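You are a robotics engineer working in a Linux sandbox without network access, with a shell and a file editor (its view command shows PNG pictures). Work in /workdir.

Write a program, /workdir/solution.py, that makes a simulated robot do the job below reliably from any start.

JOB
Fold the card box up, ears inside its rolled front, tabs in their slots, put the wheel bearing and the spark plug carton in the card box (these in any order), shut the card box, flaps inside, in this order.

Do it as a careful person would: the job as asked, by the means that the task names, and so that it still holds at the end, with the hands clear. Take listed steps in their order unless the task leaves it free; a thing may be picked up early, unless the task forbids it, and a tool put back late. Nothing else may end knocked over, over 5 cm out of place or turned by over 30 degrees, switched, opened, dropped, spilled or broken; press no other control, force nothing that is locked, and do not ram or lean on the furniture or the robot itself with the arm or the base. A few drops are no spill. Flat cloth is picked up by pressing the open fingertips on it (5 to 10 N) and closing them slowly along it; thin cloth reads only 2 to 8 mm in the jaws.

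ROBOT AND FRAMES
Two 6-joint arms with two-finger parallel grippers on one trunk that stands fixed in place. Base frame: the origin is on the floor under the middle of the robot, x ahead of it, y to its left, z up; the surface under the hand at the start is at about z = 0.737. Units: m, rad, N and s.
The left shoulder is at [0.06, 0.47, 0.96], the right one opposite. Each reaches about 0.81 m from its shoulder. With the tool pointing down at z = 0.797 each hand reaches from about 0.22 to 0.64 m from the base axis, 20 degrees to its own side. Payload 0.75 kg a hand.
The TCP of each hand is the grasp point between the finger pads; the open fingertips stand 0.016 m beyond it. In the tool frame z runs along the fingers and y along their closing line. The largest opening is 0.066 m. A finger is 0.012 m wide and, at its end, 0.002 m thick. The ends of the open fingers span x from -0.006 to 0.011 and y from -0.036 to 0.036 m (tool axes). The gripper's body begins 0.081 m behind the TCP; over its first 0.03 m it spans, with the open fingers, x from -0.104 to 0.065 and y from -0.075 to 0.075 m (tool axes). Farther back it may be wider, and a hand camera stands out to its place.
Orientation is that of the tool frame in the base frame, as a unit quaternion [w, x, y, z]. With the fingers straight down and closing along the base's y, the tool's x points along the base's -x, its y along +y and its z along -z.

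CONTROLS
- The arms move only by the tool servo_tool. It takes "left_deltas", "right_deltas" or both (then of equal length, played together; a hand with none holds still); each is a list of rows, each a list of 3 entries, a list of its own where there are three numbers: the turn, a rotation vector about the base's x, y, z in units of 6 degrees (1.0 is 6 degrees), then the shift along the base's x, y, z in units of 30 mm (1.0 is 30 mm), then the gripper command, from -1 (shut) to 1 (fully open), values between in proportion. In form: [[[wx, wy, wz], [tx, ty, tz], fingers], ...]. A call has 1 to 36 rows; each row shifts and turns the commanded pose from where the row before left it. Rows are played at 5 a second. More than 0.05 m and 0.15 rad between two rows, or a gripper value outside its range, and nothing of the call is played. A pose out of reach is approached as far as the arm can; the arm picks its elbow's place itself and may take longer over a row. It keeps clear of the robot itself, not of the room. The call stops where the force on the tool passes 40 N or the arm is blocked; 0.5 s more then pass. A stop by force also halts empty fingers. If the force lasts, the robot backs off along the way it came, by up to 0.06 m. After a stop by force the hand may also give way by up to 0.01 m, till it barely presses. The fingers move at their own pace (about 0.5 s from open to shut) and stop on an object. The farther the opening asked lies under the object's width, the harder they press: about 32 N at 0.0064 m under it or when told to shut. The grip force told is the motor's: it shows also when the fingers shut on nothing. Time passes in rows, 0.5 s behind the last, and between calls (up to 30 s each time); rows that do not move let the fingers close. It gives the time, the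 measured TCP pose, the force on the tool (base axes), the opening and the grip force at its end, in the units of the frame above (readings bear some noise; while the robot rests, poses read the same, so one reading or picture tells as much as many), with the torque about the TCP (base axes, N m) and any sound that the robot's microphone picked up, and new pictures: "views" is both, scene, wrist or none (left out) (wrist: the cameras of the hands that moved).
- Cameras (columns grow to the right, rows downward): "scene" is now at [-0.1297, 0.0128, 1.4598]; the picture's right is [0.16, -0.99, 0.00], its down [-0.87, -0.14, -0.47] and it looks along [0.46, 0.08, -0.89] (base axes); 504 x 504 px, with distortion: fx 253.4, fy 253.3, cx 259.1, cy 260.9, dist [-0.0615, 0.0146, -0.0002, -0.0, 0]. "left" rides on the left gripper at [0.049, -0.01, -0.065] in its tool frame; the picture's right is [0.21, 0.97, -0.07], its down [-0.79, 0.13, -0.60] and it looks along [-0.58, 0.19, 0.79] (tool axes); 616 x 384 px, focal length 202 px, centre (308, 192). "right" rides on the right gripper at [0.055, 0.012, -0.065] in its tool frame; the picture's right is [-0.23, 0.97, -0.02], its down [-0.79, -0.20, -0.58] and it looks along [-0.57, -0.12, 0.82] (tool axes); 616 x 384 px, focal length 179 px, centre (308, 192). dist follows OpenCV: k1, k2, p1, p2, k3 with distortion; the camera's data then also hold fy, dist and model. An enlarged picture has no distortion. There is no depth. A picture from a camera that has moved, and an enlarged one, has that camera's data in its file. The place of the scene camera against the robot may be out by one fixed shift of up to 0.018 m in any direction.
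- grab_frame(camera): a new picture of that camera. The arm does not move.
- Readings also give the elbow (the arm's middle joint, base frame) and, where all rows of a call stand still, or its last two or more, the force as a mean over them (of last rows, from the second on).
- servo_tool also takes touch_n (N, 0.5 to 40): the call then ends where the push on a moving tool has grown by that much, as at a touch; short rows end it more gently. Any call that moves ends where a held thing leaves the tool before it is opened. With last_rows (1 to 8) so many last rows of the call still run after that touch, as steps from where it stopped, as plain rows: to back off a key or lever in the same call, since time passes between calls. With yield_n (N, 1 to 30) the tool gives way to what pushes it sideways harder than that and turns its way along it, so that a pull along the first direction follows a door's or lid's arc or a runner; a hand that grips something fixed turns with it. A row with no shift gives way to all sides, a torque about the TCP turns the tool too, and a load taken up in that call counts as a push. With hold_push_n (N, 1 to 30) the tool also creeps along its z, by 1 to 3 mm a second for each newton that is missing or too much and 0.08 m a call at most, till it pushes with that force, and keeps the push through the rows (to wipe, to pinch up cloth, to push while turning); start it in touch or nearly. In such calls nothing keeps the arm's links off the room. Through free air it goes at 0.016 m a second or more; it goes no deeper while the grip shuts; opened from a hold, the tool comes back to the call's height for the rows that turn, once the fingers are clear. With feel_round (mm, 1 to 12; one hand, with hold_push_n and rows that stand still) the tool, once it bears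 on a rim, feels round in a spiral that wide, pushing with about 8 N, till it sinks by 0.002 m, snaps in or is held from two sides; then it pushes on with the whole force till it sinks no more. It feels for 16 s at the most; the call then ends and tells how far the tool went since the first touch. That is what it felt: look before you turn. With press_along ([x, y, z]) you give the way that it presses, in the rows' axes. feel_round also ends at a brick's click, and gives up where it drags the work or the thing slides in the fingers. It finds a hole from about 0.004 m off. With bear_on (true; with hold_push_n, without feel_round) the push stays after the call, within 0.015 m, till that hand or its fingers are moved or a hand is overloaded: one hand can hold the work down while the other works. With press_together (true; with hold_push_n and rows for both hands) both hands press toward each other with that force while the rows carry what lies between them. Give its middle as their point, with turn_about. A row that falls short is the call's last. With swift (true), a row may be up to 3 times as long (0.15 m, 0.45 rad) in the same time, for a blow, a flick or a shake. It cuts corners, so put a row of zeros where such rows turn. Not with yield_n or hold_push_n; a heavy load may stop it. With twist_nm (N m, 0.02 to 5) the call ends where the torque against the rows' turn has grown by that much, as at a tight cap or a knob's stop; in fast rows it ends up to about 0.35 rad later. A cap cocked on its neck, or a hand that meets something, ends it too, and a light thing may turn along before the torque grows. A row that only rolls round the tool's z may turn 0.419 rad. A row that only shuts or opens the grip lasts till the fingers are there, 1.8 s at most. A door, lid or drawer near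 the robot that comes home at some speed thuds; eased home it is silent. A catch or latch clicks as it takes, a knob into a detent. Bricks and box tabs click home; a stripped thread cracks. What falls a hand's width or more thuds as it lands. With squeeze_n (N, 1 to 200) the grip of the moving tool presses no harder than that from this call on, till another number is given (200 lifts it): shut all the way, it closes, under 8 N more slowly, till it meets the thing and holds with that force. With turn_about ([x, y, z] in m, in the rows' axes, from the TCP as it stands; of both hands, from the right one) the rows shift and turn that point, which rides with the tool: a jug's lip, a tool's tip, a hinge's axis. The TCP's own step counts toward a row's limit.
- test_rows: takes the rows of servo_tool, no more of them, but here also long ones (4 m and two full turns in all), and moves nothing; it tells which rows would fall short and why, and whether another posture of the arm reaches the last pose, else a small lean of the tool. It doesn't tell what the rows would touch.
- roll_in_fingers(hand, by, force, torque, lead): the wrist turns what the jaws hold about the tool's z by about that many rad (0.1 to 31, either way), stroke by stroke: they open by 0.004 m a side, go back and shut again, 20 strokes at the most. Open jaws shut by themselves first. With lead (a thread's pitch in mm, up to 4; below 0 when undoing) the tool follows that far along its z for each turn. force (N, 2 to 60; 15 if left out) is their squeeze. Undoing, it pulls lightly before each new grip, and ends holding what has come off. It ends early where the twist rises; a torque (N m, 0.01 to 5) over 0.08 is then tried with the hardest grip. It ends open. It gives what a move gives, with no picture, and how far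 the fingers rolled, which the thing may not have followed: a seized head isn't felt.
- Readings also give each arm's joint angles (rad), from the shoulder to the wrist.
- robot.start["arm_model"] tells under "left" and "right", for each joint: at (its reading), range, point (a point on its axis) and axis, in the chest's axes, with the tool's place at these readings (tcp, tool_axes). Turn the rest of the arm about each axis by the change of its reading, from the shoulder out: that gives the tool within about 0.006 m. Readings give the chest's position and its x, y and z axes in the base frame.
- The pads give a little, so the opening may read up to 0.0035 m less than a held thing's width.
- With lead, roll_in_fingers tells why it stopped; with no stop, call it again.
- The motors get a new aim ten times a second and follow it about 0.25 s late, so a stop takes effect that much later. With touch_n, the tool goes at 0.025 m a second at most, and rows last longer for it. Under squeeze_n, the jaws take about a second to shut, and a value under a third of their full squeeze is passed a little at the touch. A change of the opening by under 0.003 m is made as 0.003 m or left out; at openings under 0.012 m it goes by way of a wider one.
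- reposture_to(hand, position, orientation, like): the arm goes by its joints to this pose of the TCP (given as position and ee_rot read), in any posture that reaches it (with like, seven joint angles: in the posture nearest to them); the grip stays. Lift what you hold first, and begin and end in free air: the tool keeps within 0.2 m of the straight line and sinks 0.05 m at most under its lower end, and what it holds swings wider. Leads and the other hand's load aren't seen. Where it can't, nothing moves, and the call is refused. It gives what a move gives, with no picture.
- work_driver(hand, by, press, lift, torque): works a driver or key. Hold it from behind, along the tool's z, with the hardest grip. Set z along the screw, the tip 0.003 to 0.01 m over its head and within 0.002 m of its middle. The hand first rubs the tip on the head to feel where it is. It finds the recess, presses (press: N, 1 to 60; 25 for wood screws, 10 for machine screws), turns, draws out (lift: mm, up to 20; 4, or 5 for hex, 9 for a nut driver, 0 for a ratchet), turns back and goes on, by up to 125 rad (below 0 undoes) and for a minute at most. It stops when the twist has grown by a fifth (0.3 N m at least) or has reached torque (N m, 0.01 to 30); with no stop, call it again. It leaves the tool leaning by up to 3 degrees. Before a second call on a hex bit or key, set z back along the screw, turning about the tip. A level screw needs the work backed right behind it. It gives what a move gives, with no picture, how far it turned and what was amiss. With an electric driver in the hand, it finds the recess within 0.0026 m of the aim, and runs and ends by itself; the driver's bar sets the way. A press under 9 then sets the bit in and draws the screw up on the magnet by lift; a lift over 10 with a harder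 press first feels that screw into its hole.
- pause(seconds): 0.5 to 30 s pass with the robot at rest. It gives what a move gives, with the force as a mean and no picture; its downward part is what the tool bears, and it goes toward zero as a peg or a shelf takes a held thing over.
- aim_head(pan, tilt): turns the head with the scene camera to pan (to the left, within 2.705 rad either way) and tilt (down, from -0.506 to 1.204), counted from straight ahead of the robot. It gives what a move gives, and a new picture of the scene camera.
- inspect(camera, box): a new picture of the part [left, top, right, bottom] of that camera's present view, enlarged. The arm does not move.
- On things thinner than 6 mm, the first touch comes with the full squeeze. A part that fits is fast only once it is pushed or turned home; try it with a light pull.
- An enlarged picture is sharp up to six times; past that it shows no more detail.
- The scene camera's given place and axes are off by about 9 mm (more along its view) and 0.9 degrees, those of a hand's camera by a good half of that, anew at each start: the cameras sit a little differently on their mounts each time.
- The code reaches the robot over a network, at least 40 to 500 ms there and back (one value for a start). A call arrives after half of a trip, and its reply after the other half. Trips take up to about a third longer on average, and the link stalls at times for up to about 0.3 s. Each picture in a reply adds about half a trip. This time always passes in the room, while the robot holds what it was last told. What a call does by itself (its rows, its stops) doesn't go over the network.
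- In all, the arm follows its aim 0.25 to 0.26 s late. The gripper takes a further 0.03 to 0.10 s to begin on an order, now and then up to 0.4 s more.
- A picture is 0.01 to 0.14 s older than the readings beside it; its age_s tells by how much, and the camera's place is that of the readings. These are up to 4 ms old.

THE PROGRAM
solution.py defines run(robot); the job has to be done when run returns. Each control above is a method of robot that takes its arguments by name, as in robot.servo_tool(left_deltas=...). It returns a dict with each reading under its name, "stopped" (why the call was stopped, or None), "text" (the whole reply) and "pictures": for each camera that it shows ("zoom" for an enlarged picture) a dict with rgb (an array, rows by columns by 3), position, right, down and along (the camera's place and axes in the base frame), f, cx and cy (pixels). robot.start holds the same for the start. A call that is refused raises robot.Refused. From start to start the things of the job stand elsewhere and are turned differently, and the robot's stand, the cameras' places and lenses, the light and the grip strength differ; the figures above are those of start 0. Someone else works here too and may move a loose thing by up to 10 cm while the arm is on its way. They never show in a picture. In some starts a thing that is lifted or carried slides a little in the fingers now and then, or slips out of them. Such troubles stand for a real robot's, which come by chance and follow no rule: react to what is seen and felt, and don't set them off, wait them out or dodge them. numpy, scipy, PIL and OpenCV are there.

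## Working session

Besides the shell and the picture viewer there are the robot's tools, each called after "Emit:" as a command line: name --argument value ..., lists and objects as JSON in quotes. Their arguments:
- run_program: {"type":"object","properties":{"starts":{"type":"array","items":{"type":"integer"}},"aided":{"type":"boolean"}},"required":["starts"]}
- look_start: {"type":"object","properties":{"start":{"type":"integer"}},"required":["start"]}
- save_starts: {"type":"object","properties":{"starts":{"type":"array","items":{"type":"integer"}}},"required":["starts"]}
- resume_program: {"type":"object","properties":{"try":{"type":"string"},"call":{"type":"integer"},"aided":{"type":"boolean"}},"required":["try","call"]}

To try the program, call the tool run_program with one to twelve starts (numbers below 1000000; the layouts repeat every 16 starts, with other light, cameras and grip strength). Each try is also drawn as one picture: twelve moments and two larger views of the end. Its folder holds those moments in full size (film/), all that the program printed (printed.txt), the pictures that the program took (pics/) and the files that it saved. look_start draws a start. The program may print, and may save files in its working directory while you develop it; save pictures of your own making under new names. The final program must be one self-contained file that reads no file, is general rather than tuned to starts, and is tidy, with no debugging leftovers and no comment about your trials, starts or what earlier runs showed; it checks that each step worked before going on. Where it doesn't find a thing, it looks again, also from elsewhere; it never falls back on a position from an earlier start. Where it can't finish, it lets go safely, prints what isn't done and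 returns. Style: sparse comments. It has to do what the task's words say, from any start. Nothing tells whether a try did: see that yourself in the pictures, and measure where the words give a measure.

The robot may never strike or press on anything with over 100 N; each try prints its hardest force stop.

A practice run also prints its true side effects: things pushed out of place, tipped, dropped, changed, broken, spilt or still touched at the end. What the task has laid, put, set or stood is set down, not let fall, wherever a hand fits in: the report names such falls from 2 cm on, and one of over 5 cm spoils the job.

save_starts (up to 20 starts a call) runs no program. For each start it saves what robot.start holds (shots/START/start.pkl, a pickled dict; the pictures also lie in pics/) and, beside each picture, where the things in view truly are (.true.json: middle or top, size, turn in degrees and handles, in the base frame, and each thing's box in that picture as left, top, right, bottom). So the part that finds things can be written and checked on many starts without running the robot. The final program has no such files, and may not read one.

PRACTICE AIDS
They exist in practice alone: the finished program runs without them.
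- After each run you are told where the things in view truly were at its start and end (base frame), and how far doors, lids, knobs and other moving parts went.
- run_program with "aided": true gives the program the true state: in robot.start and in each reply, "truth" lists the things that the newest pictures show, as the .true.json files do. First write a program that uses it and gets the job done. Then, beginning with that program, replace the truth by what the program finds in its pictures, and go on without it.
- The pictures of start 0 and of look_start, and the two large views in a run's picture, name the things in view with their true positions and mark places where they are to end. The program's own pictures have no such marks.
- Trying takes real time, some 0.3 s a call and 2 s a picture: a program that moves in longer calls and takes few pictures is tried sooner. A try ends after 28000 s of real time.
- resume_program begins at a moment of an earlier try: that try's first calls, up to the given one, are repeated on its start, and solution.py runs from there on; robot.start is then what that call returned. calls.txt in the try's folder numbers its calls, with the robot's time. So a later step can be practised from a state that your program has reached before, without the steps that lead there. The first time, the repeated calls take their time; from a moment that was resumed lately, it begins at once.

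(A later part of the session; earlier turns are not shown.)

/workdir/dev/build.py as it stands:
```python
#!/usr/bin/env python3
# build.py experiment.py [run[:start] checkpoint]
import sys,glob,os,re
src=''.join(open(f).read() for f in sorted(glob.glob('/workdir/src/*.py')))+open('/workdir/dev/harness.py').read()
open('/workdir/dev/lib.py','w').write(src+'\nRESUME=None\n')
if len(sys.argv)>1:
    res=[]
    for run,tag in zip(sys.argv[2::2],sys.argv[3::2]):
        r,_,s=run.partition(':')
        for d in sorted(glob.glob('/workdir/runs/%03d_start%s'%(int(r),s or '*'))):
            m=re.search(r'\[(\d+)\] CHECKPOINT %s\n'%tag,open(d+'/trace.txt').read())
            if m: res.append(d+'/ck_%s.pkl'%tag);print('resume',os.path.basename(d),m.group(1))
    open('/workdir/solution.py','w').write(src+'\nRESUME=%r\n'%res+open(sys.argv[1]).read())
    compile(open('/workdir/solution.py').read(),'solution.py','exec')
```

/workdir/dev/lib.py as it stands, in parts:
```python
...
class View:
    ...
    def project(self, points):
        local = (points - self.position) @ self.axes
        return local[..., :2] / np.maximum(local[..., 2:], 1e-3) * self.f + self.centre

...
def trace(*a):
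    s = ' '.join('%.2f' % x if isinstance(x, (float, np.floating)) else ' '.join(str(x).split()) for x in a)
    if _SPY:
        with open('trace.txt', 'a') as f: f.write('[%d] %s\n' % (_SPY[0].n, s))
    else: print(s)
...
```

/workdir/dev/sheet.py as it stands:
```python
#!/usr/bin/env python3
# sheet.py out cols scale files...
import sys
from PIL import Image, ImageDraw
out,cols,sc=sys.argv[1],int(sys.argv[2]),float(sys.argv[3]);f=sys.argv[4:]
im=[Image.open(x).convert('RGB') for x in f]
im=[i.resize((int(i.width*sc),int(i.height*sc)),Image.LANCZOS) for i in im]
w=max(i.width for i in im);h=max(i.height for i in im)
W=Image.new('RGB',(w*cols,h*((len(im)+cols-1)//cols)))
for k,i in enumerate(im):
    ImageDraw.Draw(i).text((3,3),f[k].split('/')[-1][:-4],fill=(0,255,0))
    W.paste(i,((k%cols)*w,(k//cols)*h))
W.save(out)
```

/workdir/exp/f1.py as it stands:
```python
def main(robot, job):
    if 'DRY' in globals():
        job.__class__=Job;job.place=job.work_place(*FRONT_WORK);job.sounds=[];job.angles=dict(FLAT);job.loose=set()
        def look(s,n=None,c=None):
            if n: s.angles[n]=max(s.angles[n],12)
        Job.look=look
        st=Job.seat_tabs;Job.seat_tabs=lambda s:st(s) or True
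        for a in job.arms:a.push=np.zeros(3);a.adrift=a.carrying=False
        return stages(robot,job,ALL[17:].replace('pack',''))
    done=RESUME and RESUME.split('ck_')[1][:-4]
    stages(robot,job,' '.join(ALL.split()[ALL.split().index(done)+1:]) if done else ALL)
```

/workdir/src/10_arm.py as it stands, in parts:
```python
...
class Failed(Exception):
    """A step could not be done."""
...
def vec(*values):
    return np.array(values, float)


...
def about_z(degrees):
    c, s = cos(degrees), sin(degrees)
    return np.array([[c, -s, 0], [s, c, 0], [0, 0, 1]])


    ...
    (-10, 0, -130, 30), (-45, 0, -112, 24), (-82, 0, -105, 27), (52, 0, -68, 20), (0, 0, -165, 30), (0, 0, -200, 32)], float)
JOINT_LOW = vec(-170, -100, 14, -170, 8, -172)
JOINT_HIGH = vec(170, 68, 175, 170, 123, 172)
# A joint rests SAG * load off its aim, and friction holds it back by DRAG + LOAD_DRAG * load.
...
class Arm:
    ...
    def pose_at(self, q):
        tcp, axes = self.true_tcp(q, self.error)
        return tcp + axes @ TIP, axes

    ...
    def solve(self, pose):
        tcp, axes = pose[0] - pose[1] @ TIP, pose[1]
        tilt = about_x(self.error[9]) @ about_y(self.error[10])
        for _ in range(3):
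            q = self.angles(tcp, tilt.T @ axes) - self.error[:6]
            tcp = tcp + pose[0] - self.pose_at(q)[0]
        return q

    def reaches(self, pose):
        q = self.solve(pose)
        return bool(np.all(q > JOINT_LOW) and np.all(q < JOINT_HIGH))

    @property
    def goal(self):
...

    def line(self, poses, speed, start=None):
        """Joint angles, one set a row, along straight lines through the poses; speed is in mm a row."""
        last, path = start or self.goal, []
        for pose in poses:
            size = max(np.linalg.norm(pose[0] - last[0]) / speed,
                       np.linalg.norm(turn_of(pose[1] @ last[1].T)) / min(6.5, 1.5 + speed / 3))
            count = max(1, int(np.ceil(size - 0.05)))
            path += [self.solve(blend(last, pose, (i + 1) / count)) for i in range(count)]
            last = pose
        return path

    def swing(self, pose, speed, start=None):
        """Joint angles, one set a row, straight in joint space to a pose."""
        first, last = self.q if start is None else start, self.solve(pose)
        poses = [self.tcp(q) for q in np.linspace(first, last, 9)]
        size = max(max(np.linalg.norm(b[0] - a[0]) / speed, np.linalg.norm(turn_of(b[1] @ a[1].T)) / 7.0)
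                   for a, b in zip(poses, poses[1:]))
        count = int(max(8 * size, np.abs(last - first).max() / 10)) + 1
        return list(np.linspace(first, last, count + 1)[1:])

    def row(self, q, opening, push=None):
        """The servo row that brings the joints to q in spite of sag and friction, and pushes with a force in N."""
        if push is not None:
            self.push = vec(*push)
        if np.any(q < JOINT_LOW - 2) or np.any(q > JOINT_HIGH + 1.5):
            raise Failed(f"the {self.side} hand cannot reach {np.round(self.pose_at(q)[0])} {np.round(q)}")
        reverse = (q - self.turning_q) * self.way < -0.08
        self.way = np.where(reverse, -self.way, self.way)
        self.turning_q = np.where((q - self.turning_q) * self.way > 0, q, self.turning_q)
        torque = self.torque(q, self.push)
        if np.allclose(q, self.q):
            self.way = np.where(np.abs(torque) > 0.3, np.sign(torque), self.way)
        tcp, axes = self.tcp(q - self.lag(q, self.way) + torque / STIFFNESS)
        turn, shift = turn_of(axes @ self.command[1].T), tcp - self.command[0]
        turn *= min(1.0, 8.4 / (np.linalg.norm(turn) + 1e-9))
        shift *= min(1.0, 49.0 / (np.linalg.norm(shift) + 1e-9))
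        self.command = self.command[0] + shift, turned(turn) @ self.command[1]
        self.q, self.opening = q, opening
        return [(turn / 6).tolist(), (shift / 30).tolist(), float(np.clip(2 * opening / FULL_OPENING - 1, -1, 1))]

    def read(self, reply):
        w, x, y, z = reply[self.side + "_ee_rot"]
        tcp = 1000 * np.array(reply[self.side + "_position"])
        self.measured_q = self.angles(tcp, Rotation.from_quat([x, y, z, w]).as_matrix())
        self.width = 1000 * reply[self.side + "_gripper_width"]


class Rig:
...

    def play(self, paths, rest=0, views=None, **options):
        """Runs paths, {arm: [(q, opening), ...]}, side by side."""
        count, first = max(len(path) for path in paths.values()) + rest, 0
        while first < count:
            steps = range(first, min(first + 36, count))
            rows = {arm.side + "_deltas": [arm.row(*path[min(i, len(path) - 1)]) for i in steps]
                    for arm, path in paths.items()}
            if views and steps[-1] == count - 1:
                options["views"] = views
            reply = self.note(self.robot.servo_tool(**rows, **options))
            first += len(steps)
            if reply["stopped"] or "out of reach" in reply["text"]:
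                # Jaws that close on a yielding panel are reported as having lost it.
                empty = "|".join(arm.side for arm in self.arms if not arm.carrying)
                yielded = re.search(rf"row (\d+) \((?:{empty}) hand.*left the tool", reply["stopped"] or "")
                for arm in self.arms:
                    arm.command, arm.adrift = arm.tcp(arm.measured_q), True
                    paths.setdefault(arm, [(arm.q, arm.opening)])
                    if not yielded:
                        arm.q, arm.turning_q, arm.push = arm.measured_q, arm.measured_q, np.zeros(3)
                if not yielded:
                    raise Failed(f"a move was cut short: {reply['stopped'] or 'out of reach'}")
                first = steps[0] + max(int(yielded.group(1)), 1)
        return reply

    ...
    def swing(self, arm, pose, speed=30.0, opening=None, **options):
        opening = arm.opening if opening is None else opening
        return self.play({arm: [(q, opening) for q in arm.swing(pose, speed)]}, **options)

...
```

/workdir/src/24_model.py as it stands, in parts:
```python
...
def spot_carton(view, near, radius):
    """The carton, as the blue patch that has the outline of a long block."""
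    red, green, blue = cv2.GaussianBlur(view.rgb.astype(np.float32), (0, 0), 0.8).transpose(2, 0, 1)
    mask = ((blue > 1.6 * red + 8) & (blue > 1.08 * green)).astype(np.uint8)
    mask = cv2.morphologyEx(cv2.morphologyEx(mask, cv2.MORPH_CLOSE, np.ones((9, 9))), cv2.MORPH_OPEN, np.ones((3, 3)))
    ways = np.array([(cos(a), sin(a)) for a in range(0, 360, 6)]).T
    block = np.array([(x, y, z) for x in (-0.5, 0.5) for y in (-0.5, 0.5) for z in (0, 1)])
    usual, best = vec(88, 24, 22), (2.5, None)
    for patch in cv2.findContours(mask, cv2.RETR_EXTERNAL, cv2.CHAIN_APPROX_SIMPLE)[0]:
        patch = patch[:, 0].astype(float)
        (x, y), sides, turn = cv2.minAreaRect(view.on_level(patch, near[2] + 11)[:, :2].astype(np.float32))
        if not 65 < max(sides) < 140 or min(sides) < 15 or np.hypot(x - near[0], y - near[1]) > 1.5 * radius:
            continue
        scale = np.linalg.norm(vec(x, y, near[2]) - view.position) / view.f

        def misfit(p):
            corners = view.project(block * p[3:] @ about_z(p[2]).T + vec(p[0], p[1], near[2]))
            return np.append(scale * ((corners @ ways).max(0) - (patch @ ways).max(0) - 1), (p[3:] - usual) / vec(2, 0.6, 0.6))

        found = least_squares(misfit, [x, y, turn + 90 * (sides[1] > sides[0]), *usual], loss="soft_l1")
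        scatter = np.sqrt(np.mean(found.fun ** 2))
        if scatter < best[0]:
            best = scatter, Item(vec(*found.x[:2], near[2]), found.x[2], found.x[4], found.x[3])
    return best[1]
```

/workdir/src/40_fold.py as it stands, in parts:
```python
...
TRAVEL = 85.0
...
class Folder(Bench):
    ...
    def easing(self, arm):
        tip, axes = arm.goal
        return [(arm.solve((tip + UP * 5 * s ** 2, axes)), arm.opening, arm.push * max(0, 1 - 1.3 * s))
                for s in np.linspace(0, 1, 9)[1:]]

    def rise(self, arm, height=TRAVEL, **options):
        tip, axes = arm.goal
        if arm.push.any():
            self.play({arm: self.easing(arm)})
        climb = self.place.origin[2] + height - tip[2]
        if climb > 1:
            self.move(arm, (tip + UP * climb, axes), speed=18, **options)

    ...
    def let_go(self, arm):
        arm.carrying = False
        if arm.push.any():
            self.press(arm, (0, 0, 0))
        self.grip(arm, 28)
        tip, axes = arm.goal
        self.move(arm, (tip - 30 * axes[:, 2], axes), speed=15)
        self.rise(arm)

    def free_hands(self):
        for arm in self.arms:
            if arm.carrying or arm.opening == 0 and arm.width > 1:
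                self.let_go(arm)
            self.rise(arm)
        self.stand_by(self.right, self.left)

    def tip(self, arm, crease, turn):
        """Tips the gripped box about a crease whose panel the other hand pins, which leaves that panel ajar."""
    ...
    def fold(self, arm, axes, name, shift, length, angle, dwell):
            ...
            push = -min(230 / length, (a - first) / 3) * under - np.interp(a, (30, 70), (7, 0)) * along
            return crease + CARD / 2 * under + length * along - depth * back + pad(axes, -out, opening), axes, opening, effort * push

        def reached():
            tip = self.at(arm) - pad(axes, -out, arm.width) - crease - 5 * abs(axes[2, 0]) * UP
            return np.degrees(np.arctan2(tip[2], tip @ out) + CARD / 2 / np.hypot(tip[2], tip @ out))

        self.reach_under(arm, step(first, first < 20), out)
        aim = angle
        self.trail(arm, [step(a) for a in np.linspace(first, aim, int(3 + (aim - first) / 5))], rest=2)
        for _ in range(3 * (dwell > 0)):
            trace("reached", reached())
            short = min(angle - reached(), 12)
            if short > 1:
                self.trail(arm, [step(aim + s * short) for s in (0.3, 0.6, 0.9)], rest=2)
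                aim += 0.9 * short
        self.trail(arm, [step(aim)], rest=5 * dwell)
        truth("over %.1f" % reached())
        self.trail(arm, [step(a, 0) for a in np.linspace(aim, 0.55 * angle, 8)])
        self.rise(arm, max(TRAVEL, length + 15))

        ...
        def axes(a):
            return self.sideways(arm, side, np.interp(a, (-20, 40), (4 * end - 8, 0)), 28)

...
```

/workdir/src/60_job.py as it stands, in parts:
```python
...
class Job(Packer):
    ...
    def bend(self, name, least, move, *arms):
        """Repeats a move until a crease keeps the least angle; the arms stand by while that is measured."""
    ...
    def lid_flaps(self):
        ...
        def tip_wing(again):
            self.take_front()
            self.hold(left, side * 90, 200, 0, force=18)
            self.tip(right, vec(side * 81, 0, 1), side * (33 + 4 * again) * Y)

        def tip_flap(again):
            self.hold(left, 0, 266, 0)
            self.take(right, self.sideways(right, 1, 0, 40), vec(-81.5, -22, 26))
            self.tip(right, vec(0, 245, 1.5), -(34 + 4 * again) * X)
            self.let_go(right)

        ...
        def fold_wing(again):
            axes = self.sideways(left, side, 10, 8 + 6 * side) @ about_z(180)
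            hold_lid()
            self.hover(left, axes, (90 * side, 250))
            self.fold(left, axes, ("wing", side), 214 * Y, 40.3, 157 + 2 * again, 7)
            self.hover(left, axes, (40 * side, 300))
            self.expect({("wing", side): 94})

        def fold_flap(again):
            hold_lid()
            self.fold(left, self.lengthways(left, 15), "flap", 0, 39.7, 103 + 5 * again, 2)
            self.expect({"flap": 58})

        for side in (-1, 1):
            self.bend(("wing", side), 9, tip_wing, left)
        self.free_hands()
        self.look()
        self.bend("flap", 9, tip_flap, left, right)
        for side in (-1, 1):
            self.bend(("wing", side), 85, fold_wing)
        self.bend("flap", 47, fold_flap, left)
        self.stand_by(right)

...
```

Emit:
run_program --starts '[2,7,11]' --aided true

```text
start 2: the program ran to its end; ended at 985 s after 409 calls; force stops 0; side effects: none; picture: runs/048_start2/film.png
truly, at the start (base frame, m): card box middle [0.493, 0.07, 0.746], turned -16.0 degrees; wheel bearing middle [0.31, -0.064, 0.754], turned -93.0 degrees; card box inside top [0.494, 0.072, 0.747], turned -16.0 degrees; spark plug carton middle [0.575, -0.124, 0.755], turned 33.0 degrees; card box left side middle [0.392, 0.1, 0.746], turned to -0.0 degrees (shut 90.0, open 0.0); card box inner wall middle [0.452, -0.074, 0.746], turned to 0.0 degrees (shut 90.0, open 0.0); card box left front ear middle [0.365, 0.006, 0.746], turned to -0.0 degrees (shut 90.0, open 0.0); card box wall top middle [0.46, -0.048, 0.746], turned to -0.0 degrees (shut 90.0, open 0.0); card box front wall middle [0.467, -0.022, 0.746], turned to -0.0 degrees (shut 90.0, open 0.0); card box left back ear middle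 [0.418, 0.191, 0.746], turned to 0.0 degrees (shut 90.0, open 0.0); card box right front ear middle [0.568, -0.052, 0.746], turned to -0.0 degrees (shut 90.0, open 0.0); green fuse middle [0.524, -0.349, 0.77], turned -57.0 degrees; card box back wall middle [0.52, 0.163, 0.746], turned to -0.0 degrees (shut 90.0, open 0.0); blue fuse middle [0.477, -0.379, 0.77], turned -57.0 degrees; orange fuse middle [0.571, -0.318, 0.77], turned -57.0 degrees; card box left lid wing middle [0.454, 0.279, 0.746], turned to 0.0 degrees (shut 90.0, open 0.0)
truly, at the end (base frame, m): card box middle [0.393, -0.005, 0.746], turned 1.0 degrees; wheel bearing middle [0.286, -0.227, 0.754], turned -93.0 degrees; card box inside top [0.393, -0.003, 0.748], turned 1.0 degrees; spark plug carton middle [0.575, -0.124, 0.755], turned 33.0 degrees; card box wall top middle [0.395, -0.074, 0.795], turned to 81.9 degrees (shut 90.0, open 0.0); card box inner wall middle [0.395, -0.07, 0.771], turned to 97.2 degrees (shut 90.0, open 0.0); card box front wall middle [0.395, -0.077, 0.77], turned to 89.5 degrees (shut 90.0, open 0.0); card box right lid wing middle [0.485, 0.186, 0.748], turned to 5.7 degrees (shut 90.0, open 0.0); card box left side middle [0.312, -0.007, 0.77], turned to 90.5 degrees (shut 90.0, open 0.0); card box right side middle [0.475, -0.003, 0.77], turned to 88.9 degrees (shut 90.0, open 0.0); card box lid middle [0.39, 0.181, 0.746], turned to 0.1 degrees (shut 90.0, open 0.0); card box left back ear middle [0.338, 0.06, 0.77], turned to 93.6 degrees (shut 90.0, open 0.0); card box right back ear middle [0.447, 0.061, 0.771], turned to 96.6 degrees (shut 90.0, open 0.0); card box lid flap middle [0.388, 0.267, 0.746], turned to 0.1 degrees (shut 90.0, open 0.0);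 card box back wall middle [0.391, 0.091, 0.746], turned to -0.1 degrees (shut 90.0, open 0.0); card box left lid wing middle [0.295, 0.182, 0.749], turned to 9.4 degrees (shut 90.0, open 0.0)
truly, parts that move: card box left side turns from 90 (shut) to 0 (open) degrees: -0 at the start, -0 to 146.7 on the way, 90.5 at the end; card box inner wall turns from 90 (shut) to 0 (open) degrees: 0 at the start, 0 to 109.1 on the way, 97.2 at the end; card box left front ear turns from 90 (shut) to 0 (open) degrees: -0 at the start, -27.9 to 151.2 on the way, 89.6 at the end; card box wall top turns from 90 (shut) to 0 (open) degrees: -0 at the start, -0.3 to 97.4 on the way, 81.9 at the end; card box front wall turns from 90 (shut) to 0 (open) degrees: -0 at the start, -0 to 90.6 on the way, 89.5 at the end; card box left back ear turns from 90 (shut) to 0 (open) degrees: 0 at the start, -27.9 to 158 on the way, 93.6 at the end; card box right front ear turns from 90 (shut) to 0 (open) degrees: -0 at the start, -27.3 to 152.3 on the way, 89.6 at the end; card box back wall turns from 90 (shut) to 0 (open) degrees: -0 at the start, -3.5 to 10.3 on the way, -0.1 at the end

start 7: the program ran to its end; ended at 1092 s after 507 calls; force stops 0; side effects: none; picture: runs/048_start7/film.png
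truly, at the start (base frame, m): card box middle [0.38, 0.123, 0.741], turned -22.0 degrees; wheel bearing middle [0.313, -0.107, 0.749], turned -132.0 degrees; card box inside top [0.38, 0.124, 0.743], turned -22.0 degrees; spark plug carton middle [0.4, -0.128, 0.75], turned 37.0 degrees; card box left side middle [0.281, 0.161, 0.741], turned to -0.0 degrees (shut 90.0, open 0.0); card box inner wall middle [0.325, -0.017, 0.741], turned to 0.0 degrees (shut 90.0, open 0.0); card box left back ear middle [0.316, 0.25, 0.741], turned to 0.0 degrees (shut 90.0, open 0.0); card box wall top middle [0.334, 0.008, 0.741], turned to -0.0 degrees (shut 90.0, open 0.0); card box back wall middle [0.415, 0.212, 0.741], turned to -0.0 degrees (shut 90.0, open 0.0); card box left front ear middle [0.246, 0.071, 0.741], turned to -0.0 degrees (shut 90.0, open 0.0); card box front wall middle [0.344, 0.034, 0.741], turned to -0.0 degrees (shut 90.0, open 0.0); card box right front ear middle [0.442, -0.007, 0.741], turned to -0.0 degrees (shut 90.0, open 0.0); blue fuse middle [0.476, -0.3, 0.766], turned -97.0 degrees; card box left lid wing middle [0.361, 0.334, 0.741], turned to 0.0 degrees (shut 90.0, open 0.0); card box right side middle [0.478, 0.084, 0.741], turned to -0.0 degrees (shut 90.0, open 0.0); card box lid middle [0.448, 0.296, 0.741], turned to -0.0 degrees (shut 90.0, open 0.0)
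truly, at the end (base frame, m): card box middle [0.388, -0.016, 0.741], turned -1.0 degrees; wheel bearing middle [0.37, -0.019, 0.752], turned -127.0 degrees; card box inside top [0.388, -0.014, 0.743], turned -1.0 degrees; spark plug carton middle [0.431, -0.017, 0.753], turned 88.0 degrees; card box lid flap middle [0.389, 0.152, 0.905], turned to 58.5 degrees (shut 90.0, open 0.0); card box lid middle [0.389, 0.126, 0.831], turned to 14.0 degrees (shut 90.0, open 0.0); card box right lid wing middle [0.464, 0.111, 0.843], turned to 97.5 degrees (shut 90.0, open 0.0); card box left lid wing middle [0.313, 0.113, 0.843], turned to 91.7 degrees (shut 90.0, open 0.0); card box back wall middle [0.389, 0.073, 0.758], turned to 44.0 degrees (shut 90.0, open 0.0); card box right back ear middle [0.443, 0.05, 0.766], turned to 94.6 degrees (shut 90.0, open 0.0); card box left back ear middle [0.334, 0.052, 0.765], turned to 91.5 degrees (shut 90.0, open 0.0); card box right side middle [0.47, -0.017, 0.765], turned to 88.6 degrees (shut 90.0, open 0.0); card box left side middle [0.306, -0.015, 0.765], turned to 89.4 degrees (shut 90.0, open 0.0); red fuse middle [0.471, -0.344, 0.766], turned -97.0 degrees; blue fuse middle [0.476, -0.3, 0.766], turned -97.0 degrees; card box wall top middle [0.387, -0.084, 0.79], turned to 79.6 degrees (shut 90.0, open 0.0)
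truly, parts that move: card box left side turns from 90 (shut) to 0 (open) degrees: -0 at the start, -0 to 147.5 on the way, 89.4 at the end; card box inner wall turns from 90 (shut) to 0 (open) degrees: 0 at the start, 0 to 109.3 on the way, 99.4 at the end; card box left back ear turns from 90 (shut) to 0 (open) degrees: 0 at the start, -31.5 to 157.9 on the way, 91.5 at the end; card box wall top turns from 90 (shut) to 0 (open) degrees: -0 at the start, -0.3 to 97.9 on the way, 79.6 at the end; card box back wall turns from 90 (shut) to 0 (open) degrees: -0 at the start, -2 to 90.6 on the way, 44 at the end; card box left front ear turns from 90 (shut) to 0 (open) degrees: -0 at the start, -31.5 to 152.2 on the way, 89.6 at the end; card box front wall turns from 90 (shut) to 0 (open) degrees: -0 at the start, -0 to 90.5 on the way, 89.5 at the end; card box right front ear turns from 90 (shut) to 0 (open) degrees: -0 at the start, -27.9 to 152.9 on the way, 89.8 at the end

start 11: the program ran to its end; ended at 1063 s after 485 calls; force stops 0; side effects: none; picture: runs/048_start11/film.png
truly, at the start (base frame, m): card box middle [0.344, 0.068, 0.741], turned 2.0 degrees; wheel bearing middle [0.358, -0.134, 0.748], turned 15.0 degrees; card box inside top [0.344, 0.07, 0.742], turned 2.0 degrees; spark plug carton middle [0.492, -0.079, 0.75], turned 16.0 degrees; card box right back ear middle [0.447, 0.166, 0.741], turned to 0.0 degrees (shut 90.0, open 0.0); card box right lid wing middle [0.434, 0.26, 0.741], turned to 0.0 degrees (shut 90.0, open 0.0); card box back wall middle [0.341, 0.164, 0.741], turned to -0.0 degrees (shut 90.0, open 0.0); card box lid middle [0.339, 0.254, 0.741], turned to -0.0 degrees (shut 90.0, open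 0.0); blue fuse middle [0.474, -0.276, 0.767], turned -86.0 degrees; card box right side middle [0.45, 0.071, 0.741], turned to -0.0 degrees (shut 90.0, open 0.0); card box lid flap middle [0.336, 0.34, 0.741], turned to 0.0 degrees (shut 90.0, open 0.0); card box inner wall middle [0.349, -0.082, 0.741], turned to 0.0 degrees (shut 90.0, open 0.0); red fuse middle [0.478, -0.323, 0.767], turned -86.0 degrees; card box left lid wing middle [0.243, 0.254, 0.741], turned to 0.0 degrees (shut 90.0, open 0.0); green fuse middle [0.536, -0.272, 0.767], turned -86.0 degrees; card box wall top middle [0.348, -0.055, 0.741], turned to -0.0 degrees (shut 90.0, open 0.0)
truly, at the end (base frame, m): card box middle [0.391, -0.023, 0.741], turned 1.0 degrees; wheel bearing middle [0.37, -0.023, 0.751], turned 14.0 degrees; card box inside top [0.39, -0.021, 0.742], turned 1.0 degrees; spark plug carton middle [0.432, -0.02, 0.753], turned 91.0 degrees; card box lid flap middle [0.386, 0.145, 0.904], turned to 58.4 degrees (shut 90.0, open 0.0); card box lid middle [0.387, 0.119, 0.83], turned to 13.4 degrees (shut 90.0, open 0.0); card box right lid wing middle [0.461, 0.107, 0.842], turned to 101.4 degrees (shut 90.0, open 0.0); card box left lid wing middle [0.311, 0.103, 0.843], turned to 93.1 degrees (shut 90.0, open 0.0); card box back wall middle [0.388, 0.066, 0.757], turned to 44.3 degrees (shut 90.0, open 0.0); card box left back ear middle [0.334, 0.044, 0.765], turned to 90.5 degrees (shut 90.0, open 0.0); card box right back ear middle [0.444, 0.044, 0.765], turned to 95.2 degrees (shut 90.0, open 0.0); card box right side middle [0.472, -0.021, 0.765], turned to 89.4 degrees (shut 90.0, open 0.0); card box left side middle [0.309, -0.025, 0.765], turned to 89.5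 degrees (shut 90.0, open 0.0); red fuse middle [0.478, -0.323, 0.767], turned -86.0 degrees; blue fuse middle [0.474, -0.276, 0.767], turned -86.0 degrees; yellow fuse middle [0.539, -0.318, 0.767], turned -86.0 degrees
truly, parts that move: card box right back ear turns from 90 (shut) to 0 (open) degrees: 0 at the start, -27.9 to 161.8 on the way, 95.2 at the end; card box right lid wing turns from 90 (shut) to 0 (open) degrees: 0 at the start, 0 to 170.3 on the way, 101.4 at the end; card box back wall turns from 90 (shut) to 0 (open) degrees: -0 at the start, -1.4 to 90.6 on the way, 44.3 at the end; card box lid turns from 90 (shut) to 0 (open) degrees: -0 at the start, -0.5 to 30.3 on the way, 13.4 at the end; card box right side turns from 90 (shut) to 0 (open) degrees: -0 at the start, -0 to 146.6 on the way, 89.4 at the end; card box lid flap turns from 90 (shut) to 0 (open) degrees: 0 at the start, 0 to 105.4 on the way, 58.4 at the end; card box inner wall turns from 90 (shut) to 0 (open) degrees: 0 at the start, 0 to 109.2 on the way, 97.6 at the end; card box left lid wing turns from 90 (shut) to 0 (open) degrees: 0 at the start, 0 to 156.6 on the way, 93.1 at the end
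```

```bash
cd /workdir && ./s
```

```text
== 048_start11 04_16:46 grip[27] grip[41] fS=9 fS=88 nS=14 nS=87 fFE=93 nFE=88 WT=12 FW=38 [273]TEXT 'heard: click click'; nBE=92 fBE=95 nW=20 fW=29 [359]SEEN 0.69 0.6 -0.2 -0.2 fW+10; FL=14 nW=90 fW=102 FL=55 grip[461] grip[475] [485]EXC 'main' 1755 'stages' 1729 'pack' 1577 'bring' 1313 'find' 1237 Failed'the carton is not in sight';
== 048_start2 04_16:46 grip[27] fS=10 fS=87 nS=14 nS=85 fFE=92 [224]SEEN 0.77 0.4 0.1 -0.1 nFE-6; nFE=83 [248]SEEN 0.82 0.7 -0.6 0.4 WT+9; WT=13 [250]SEEN 0.80 1.4 -0.1 0.4 WT+9; [254]SEEN 0.79 1.5 -0. 0.2 WT+9; [265]SEEN 0.75 1.2 0.3 0.2 WT+9; FW=35 [276]TEXT 'heard: click click'; nBE=95 fBE=96 nW=3 nW=7 nW=11 fW=5 fW=7 [406]trouble the right hand cannot reach 423. -80. 816. 41. 70. 18. 18. 111. 44.; [409]EXC 'main' 1755 'stages' 1729 'lid_flaps' 1539 'bend' 1384 'free_hands' 1017 'let_go' 1011 'move' 290 'play' 268 'row' 215 Failed'the right hand cannot reach 430. -81. 841. 41. 71. 12. 17. 115. 46.';
== 048_start7 04_16:46 grip[27] grip[41] fS=10 fS=87 nS=14 nS=86 fFE=93 nFE=88 [263]SEEN 0.79 0.4 -0.3 0. WT+6; WT=13 FW=39 [295]TEXT 'heard: click click'; nBE=93 fBE=94 nW=20 [361]SEEN 0.71 2.7 0.5 0.5; [365]SEEN 0.71 2.7 0.4 0.5; fW=18 FL=15 nW=89 fW=102 FL=54 grip[483] grip[497] [507]EXC 'main' 1755 'stages' 1729 'pack' 1577 'bring' 1313 'find' 1237 Failed'the carton is not in sight';
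```

```bash
cd /workdir && ./t 48 2 235 410 | grep -v -e reached -e SEEN| cut -c1-120; ./t 48 11 325 430 | cut -c1-100; python3 dev/sheet.py v/a.png 3 0.9 $(ls runs/048_start7/pics/*zoom.png | sort -V | tail -5 | head -2) $(ls runs/048_start11/pics/*zoom.png | sort -V | tail -4 | head -1)
```

```text
== 048_start2 04_16:46
248 look 381 72 746 -4 0 nS=88 FW=2 WT=4 IW=13
248 bent WT 13
254 look 381 71 746 -4 0
259 over 90.2 381 71 746 -3 0 FW=77 WT=10 IW=20
265 look FW=39 WT=4 IW=13
265 bent FW 35
268 over fFE=92 FW=91 WT=73 IW=29
269 down nS=90 fS=90 fFE=90 WT=97 IW=58
270 pinch 12.2 WT=70 IW=105
272 seat WT=78 IW=103
276 TEXT 'heard: click click'
276 seat WT=80 IW=100
284 look 380 72 746 -4 0
284 CHECKPOINT front
295 look 385 -8 746 1 0 IW=98
300 look 385 -7 746 1 0
305 ear in 18.7 385 -8 746 0 0 nBE=158
312 look nBE=94
312 bent nBE 95
317 ear in 18.3 fBE=163
324 look fBE=97
324 bent fBE 96
325 CHECKPOINT back_ears
332 tilted 379 -9 769 0 16 WT=82 nW=16
340 look 390 -1 746 1 0
340 bent nW 3
342 look nW=0
347 tilted 379 -3 779 0 23 BW=-3 LID=2 nW=23
355 look 389 -1 746 1 0 BW=0 LID=0
355 bent nW 7
357 look nW=6
361 look nW=0
362 tilted 375 -3 787 0 30 BW=-4 nW=30
370 look 389 -2 746 1 0 BW=0
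370 bent nW 11
377 tilted 396 -1 778 1 22 BW=-2 LID=2 fW=21
385 look 394 -6 746 1 0 BW=0 LID=0
385 bent fW 5
387 look fW=5
391 look fW=0
392 tilted 401 -5 786 0 27 fW=27
400 look 394 -6 746 1 0
400 bent fW 7
402 look fW=8
406 look fW=0
406 trouble the right hand cannot reach 423. -80. 816.  41. 70. 18. 18. 111. 44.
409 EXC 'main' 1755 'stages' 1729 'lid_flaps' 1539 'bend' 1384 'free_hands' 1017 'let_go' 1011 'move' 290 'play' 268 'ro
409 end 393 -5 746 1 0 fW=6
== 048_start11 04_16:46
328 look 388 -11 741 0 0
329 tilted 375 -11 784 0 31 nW=31
337 look 387 -9 743 0 1
337 bent nW 20
343 look 388 -10 743 0 1
344 tilted 402 -10 786 0 33 fW=32
352 look 390 -10 742 1 1
352 bent fW 29
359 look 390 -10 741 1 0 nW=14 fW=15
359 SEEN 0.69  0.6 -0.2 -0.2 fW+10
365 look 391 -12 741 0 0
369 tilted 392 28 876 1 34 LID=4 FL=31
383 look 390 -14 741 1 0 LID=0 FL=14
383 bent FL 14
389 look 390 -15 741 1 0
394 reached 157.20
394 reached 157.20
394 reached 157.20
395 over 157.9 390 -16 741 1 0 nW=157
399 look nW=93
399 bent nW 90
404 reached 169.46
404 reached 169.46
404 reached 169.46
405 over 170.5 fW=170
409 look fW=102
409 bent fW 102
413 reached 106.86
413 reached 106.86
413 reached 106.86
414 over 107.4 FL=105
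420 look 389 -16 741 1 0 FL=58
420 bent FL 55
423 CHECKPOINT lid_flaps
424 look 389 -18 741 1 0
429 look 392 -17 742 1 1
```

View /workdir/v/a.png

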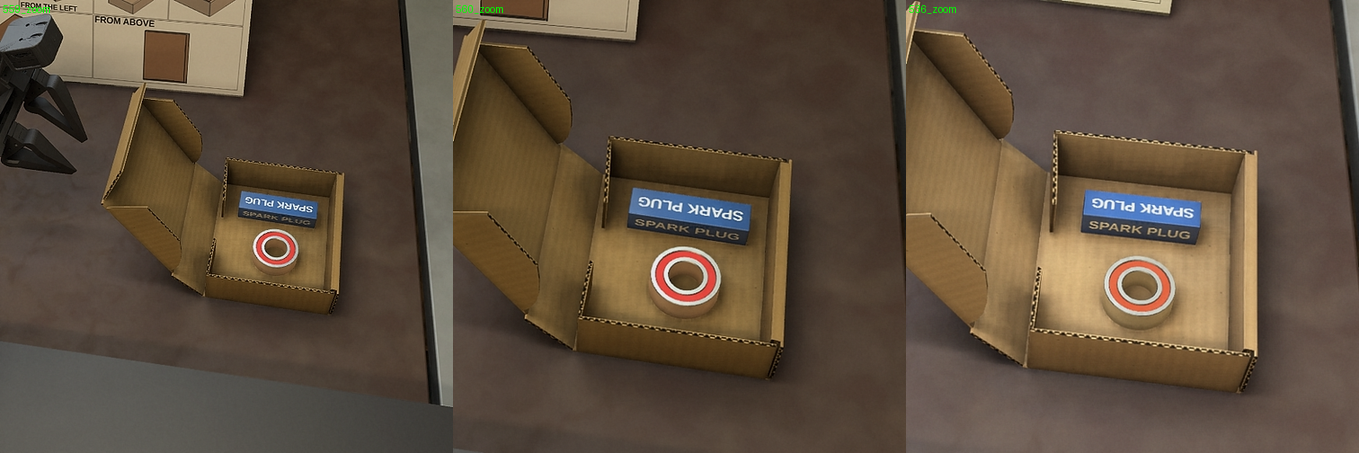

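```bash
cd /workdir && python3 - <<'E'
p='/workdir/src/10_arm.py';s=open(p).read()
s=s.replace('''        if np.any(q < JOINT_LOW - 2) or np.any(q > JOINT_HIGH + 1.5):
            raise Failed(f"the {self.side} hand cannot reach {np.round(self.pose_at(q)[0])} {np.round(q)}")
''','''        q = np.clip(q, JOINT_LOW, JOINT_HIGH)
''')
s=s.replace("JOINT_LOW = vec(-170, -100, 14, -170, 8, -172)\nJOINT_HIGH = vec(170, 68, 175, 170, 123, 172)","JOINT_LOW = vec(-170, -100, 12, -172, 6, -173)\nJOINT_HIGH = vec(170, 69.5, 175, 172, 124, 173)")
s=s.replace('''    def reaches(self, pose):
        q = self.solve(pose)
        return bool(np.all(q > JOINT_LOW) and np.all(q < JOINT_HIGH))

''','')
s=s.replace('''    def play(self, paths, rest=0, views=None, **options):
        """Runs paths, {arm: [(q, opening), ...]}, side by side."""
''','''    def play(self, paths, rest=0, views=None, exact=True, **options):
        """Runs paths, {arm: [(q, opening) or (q, opening, push), ...]}, side by side."""
        for arm, path in paths.items():
            if exact and any(np.any(q < JOINT_LOW) or np.any(q > JOINT_HIGH) for q, *_ in path):
                raise Failed(f"the {arm.side} hand cannot reach its work")
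''')
s=s.replace('''        first, last = self.q if start is None else start, self.solve(pose)
''','''        first, last = np.clip(self.q, JOINT_LOW, JOINT_HIGH), self.solve(pose)
''').replace("def swing(self, pose, speed, start=None):","def swing(self, pose, speed):").replace("def line(self, poses, speed, start=None):","def line(self, poses, speed):").replace("start or self.goal, []","self.goal, []")
open(p,'w').write(s)
p='/workdir/src/40_fold.py';s=open(p).read()
s=s.replace("self.play({arm: self.easing(arm)})\n        climb","self.play({arm: self.easing(arm)}, exact=False)\n        climb")
s=s.replace("def rise(self, arm, height=TRAVEL, **options):","def rise(self, arm, height=TRAVEL):").replace("speed=18, **options)","speed=18, exact=False)")
s=s.replace("(tip - 30 * axes[:, 2], axes), speed=15)","(tip - 30 * axes[:, 2], axes), speed=15, exact=False)")
s=s.replace("        aim = angle\n","        aim = angle - 12 * (dwell > 0)\n")
s=s.replace('''            trace("reached", reached())
            short = min(angle - reached(), 12)''','''            short = min(angle - reached(), 15)''')
open(p,'w').write(s)
p='/workdir/src/24_model.py';s=open(p).read()
s=s.replace('''            corners = view.project(block * p[3:] @ about_z(p[2]).T + vec(p[0], p[1], near[2]))
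            return np.append(scale * ((corners @ ways).max(0) - (patch @ ways).max(0) - 1), (p[3:] - usual) / vec(2, 0.6, 0.6))
''','''            corners = np.maximum(block * p[3:6], (-np.inf, -np.inf, p[6]))
            corners = view.project(corners @ about_z(p[2]).T + vec(p[0], p[1], near[2]))
            return np.append(scale * ((corners @ ways).max(0) - (patch @ ways).max(0) - 1), (p[3:] - usual) / vec(2, 0.6, 0.6, 8))
''').replace("usual, best = vec(88, 24, 22), (2.5, None)","usual, best = vec(88, 24, 22, 2), (2.5, None)").replace('"""The carton, as the blue patch that has the outline of a long block."""','"""The carton, as a blue patch with the outline of a long block whose lower part may be in the shade."""')
open(p,'w').write(s)
p='/workdir/src/60_job.py';s=open(p).read()
s=s.replace('''            self.tip(right, vec(side * 81, 0, 1), side * (33 + 4 * again) * Y)
''','''            self.tip(right, vec(side * 81, 0, 1), side * 33 * Y)
            self.let_go(right)
''').replace("-(34 + 4 * again) * X","-34 * X")
s=s.replace('''            self.bend(("wing", side), 9, tip_wing, left)
        self.free_hands()
        self.look()
''','''            self.bend(("wing", side), 9, tip_wing, left)
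''').replace("40.3, 157 + 2 * again, 7)","40.3, 162 + 2 * again, 7)")
open(p,'w').write(s)
E
python3 dev/build.py exp/f1.py 48:7 lid_up
```

```text
resume 048_start7 473
```

Emit:
resume_program --try "048_start7" --call 473 --aided true

```text
start 7: the program ran to its end; ended at 1209 s after 91 calls; force stops 1, the hardest at 40 N; side effects: parts box left side is still touched; picture: runs/049_start7/film.png
truly, at the start (base frame, m): card box middle [0.38, 0.123, 0.741], turned -22.0 degrees; wheel bearing middle [0.313, -0.107, 0.749], turned -132.0 degrees; card box inside top [0.38, 0.124, 0.743], turned -22.0 degrees; spark plug carton middle [0.4, -0.128, 0.75], turned 37.0 degrees; card box left side middle [0.281, 0.161, 0.741], turned to -0.0 degrees (shut 90.0, open 0.0); card box inner wall middle [0.325, -0.017, 0.741], turned to 0.0 degrees (shut 90.0, open 0.0); card box left back ear middle [0.316, 0.25, 0.741], turned to 0.0 degrees (shut 90.0, open 0.0); card box wall top middle [0.334, 0.008, 0.741], turned to -0.0 degrees (shut 90.0, open 0.0); card box back wall middle [0.415, 0.212, 0.741], turned to -0.0 degrees (shut 90.0, open 0.0); card box left front ear middle [0.246, 0.071, 0.741], turned to -0.0 degrees (shut 90.0, open 0.0); card box front wall middle [0.344, 0.034, 0.741], turned to -0.0 degrees (shut 90.0, open 0.0); card box right front ear middle [0.442, -0.007, 0.741], turned to -0.0 degrees (shut 90.0, open 0.0); blue fuse middle [0.476, -0.3, 0.766], turned -97.0 degrees; card box left lid wing middle [0.361, 0.334, 0.741], turned to 0.0 degrees (shut 90.0, open 0.0); card box right side middle [0.478, 0.084, 0.741], turned to -0.0 degrees (shut 90.0, open 0.0); card box lid middle [0.448, 0.296,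 0.741], turned to -0.0 degrees (shut 90.0, open 0.0)
truly, at the end (base frame, m): card box middle [0.321, -0.263, 1.031], turned -60.0 degrees; wheel bearing middle [0.289, -0.286, 0.977], turned -165.0 degrees; card box inside top [0.323, -0.264, 1.031], turned -60.0 degrees; spark plug carton middle [0.313, -0.307, 0.965], turned 42.0 degrees; card box wall top middle [0.267, -0.327, 1.032], turned to 82.7 degrees (shut 90.0, open 0.0); card box inner wall middle [0.265, -0.304, 1.031], turned to 96.4 degrees (shut 90.0, open 0.0); card box front wall middle [0.257, -0.304, 1.031], turned to 89.4 degrees (shut 90.0, open 0.0); card box right front ear middle [0.262, -0.306, 0.979], turned to 89.6 degrees (shut 90.0, open 0.0); card box right side middle [0.329, -0.29, 0.95], turned to 89.2 degrees (shut 90.0, open 0.0); card box right back ear middle [0.392, -0.272, 0.978], turned to 94.4 degrees (shut 90.0, open 0.0); card box left front ear middle [0.26, -0.302, 1.084], turned to 89.9 degrees (shut 90.0, open 0.0); card box left side middle [0.325, -0.283, 1.114], turned to 88.7 degrees (shut 90.0, open 0.0); card box back wall middle [0.412, -0.257, 1.033], turned to 42.9 degrees (shut 90.0, open 0.0); card box left back ear middle [0.391, -0.268, 1.088], turned to 90.9 degrees (shut 90.0, open 0.0); card box right lid wing middle [0.475, -0.33, 0.962], turned to 96.9 degrees (shut 90.0, open 0.0); card box lid middle [0.483, -0.312, 1.037], turned to 12.4 degrees (shut 90.0, open 0.0)
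truly, parts that move: card box left side turns from 90 (shut) to 0 (open) degrees: -0 at the start, -0 to 147.5 on the way, 88.7 at the end; card box inner wall turns from 90 (shut) to 0 (open) degrees: 0 at the start, 0 to 109.3 on the way, 96.4 at the end; card box left back ear turns from 90 (shut) to 0 (open) degrees: 0 at the start, -31.5 to 157.9 on the way, 90.9 at the end; card box wall top turns from 90 (shut) to 0 (open) degrees: -0 at the start, -0.3 to 97.9 on the way, 82.7 at the end; card box back wall turns from 90 (shut) to 0 (open) degrees: -0 at the start, -2 to 90.6 on the way, 42.9 at the end; card box left front ear turns from 90 (shut) to 0 (open) degrees: -0 at the start, -31.5 to 152.2 on the way, 89.9 at the end; card box front wall turns from 90 (shut) to 0 (open) degrees: -0 at the start, -0 to 90.5 on the way, 89.4 at the end; card box right front ear turns from 90 (shut) to 0 (open) degrees: -0 at the start, -27.9 to 152.9 on the way, 89.6 at the end
```

```bash
cd /workdir && ./t | cut -c1-150; ./sh 4 4 0.8
```

```text
== 049_start7 04_17:07
475 look 391 -22 741 -1 0 nS=89 fS=89 nBE=92 fBE=95 BW=45 LID=14 nW=92 fW=98 FL=58
476 item bearing scene  511.4 -129.3  1.2 -0.4
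477 item carton scene  443.7 -230.1 -1.7 -0.5
478 item bearing scene  511.4 -129.3  1.2 -0.4
478 grasp 60 60 8 0 0.03
478 grasp 60 60 8 0 0.03
480 item bearing hand  510.4 -129.3  0.2 -0.4
483 gripped bearing 52.20 54.00
489 look 387 -19 741 -2 0 WT=80
491 item bearing scene 372. -19.8 -0.1 -0.5
492 item carton scene  443.9 -229.8 -1.5 -0.1
492 grasp 15.21 88.73 8 0 0.25
492 grasp 15.21 88.73 8 0 0.25
494 item carton hand  443.5 -230.4 -1.8 -0.8
497 gripped carton 24.80 24.23
503 look 381 5 741 11 0
505 item carton scene 454.3 -8.6 18.4 -2.9
505 grasp 110.57 101.55 16 0 1.45
507 item carton hand 454.3 -8.6 18.4 -2.9
510 gripped carton 4.30 22.25
510 trouble the carton is not in the jaws
514 look 378 -64 741 11 0 BW=42
514 SEEN 0.54  0.4 0.9 -0.4
516 item carton scene 454.9 -80.4 18.3 -4.7
516 grasp 105.24 101.19 8 0 0.25
518 item carton hand 454.9 -80.4 18.3 -4.7
521 gripped carton 21.10 21.83
527 look 378 -100 741 19 0 nFE=90 FW=90
527 SEEN 0.55  0.3 0.3 -0.1
529 item carton scene  463.5 -105.3 18.6 -5.7
529 grasp 116.19 109.70 8 0 0.32
531 item carton hand  463.5 -105.3 18.6 -5.7
534 gripped carton 21.60 23.56
540 look 387 -115 741 15 0 IW=99
541 item carton scene  480.4 -125.3 23.3 -6.8
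541 grasp 117.41 105.44 8 0 0.31
541 grasp 117.41 105.44 8 0 0.31
543 item carton hand  480.4 -125.3 23.3 -7.8
545 TEXT 'stops so far: 1 the hardest at 40 N' 'stopped in row 7 right hand: the force on the tool passed its limit at 40 N the readings are from afte
545 trouble a move was cut short: stopped in row 7 right hand: the force on the tool passed its limit at 40 N the readings are from after the stop; th
546 TEXT 'stops so far: 1 the hardest at 40 N'
547 TEXT 'stops so far: 1 the hardest at 40 N'
548 TEXT 'stops so far: 1 the hardest at 40 N'
549 TEXT 'stops so far: 1 the hardest at 40 N'
550 look 389 -115 741 15 0 WT=83
551 item carton scene  484.1 -118.5 21.1 -6.1
551 grasp 119.94 105.49 8 0 0.32
551 grasp 119.94 105.49 8 0 0.32
552 TEXT 'stops so far: 1 the hardest at 40 N'
553 TEXT 'stops so far: 1 the hardest at 40 N'
553 item carton hand  484.1 -118.5 21.1 -6.1
554 TEXT 'stops so far: 1 the hardest at 40 N'
555 TEXT 'stops so far: 1 the hardest at 40 N'
556 TEXT 'stops so far: 1 the hardest at 40 N'
556 gripped carton 0.00 23.56
556 trouble the carton is not in the jaws
557 TEXT 'stops so far: 1 the hardest at 40 N'
558 TEXT 'stops so far: 1 the hardest at 40 N'
559 TEXT 'stops so far: 1 the hardest at 40 N'
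560 look 321 -263 1031 -60 87 fFE=90 IW=96 LID=12
560 SEEN 0.18 -143.5 18.4 74.4
564 EXC 'main' 1752 'stages' 1726 'pack' 1574 'bring' 1311 'find' 1235 Failed'the carton is not in sight'
564 end
```

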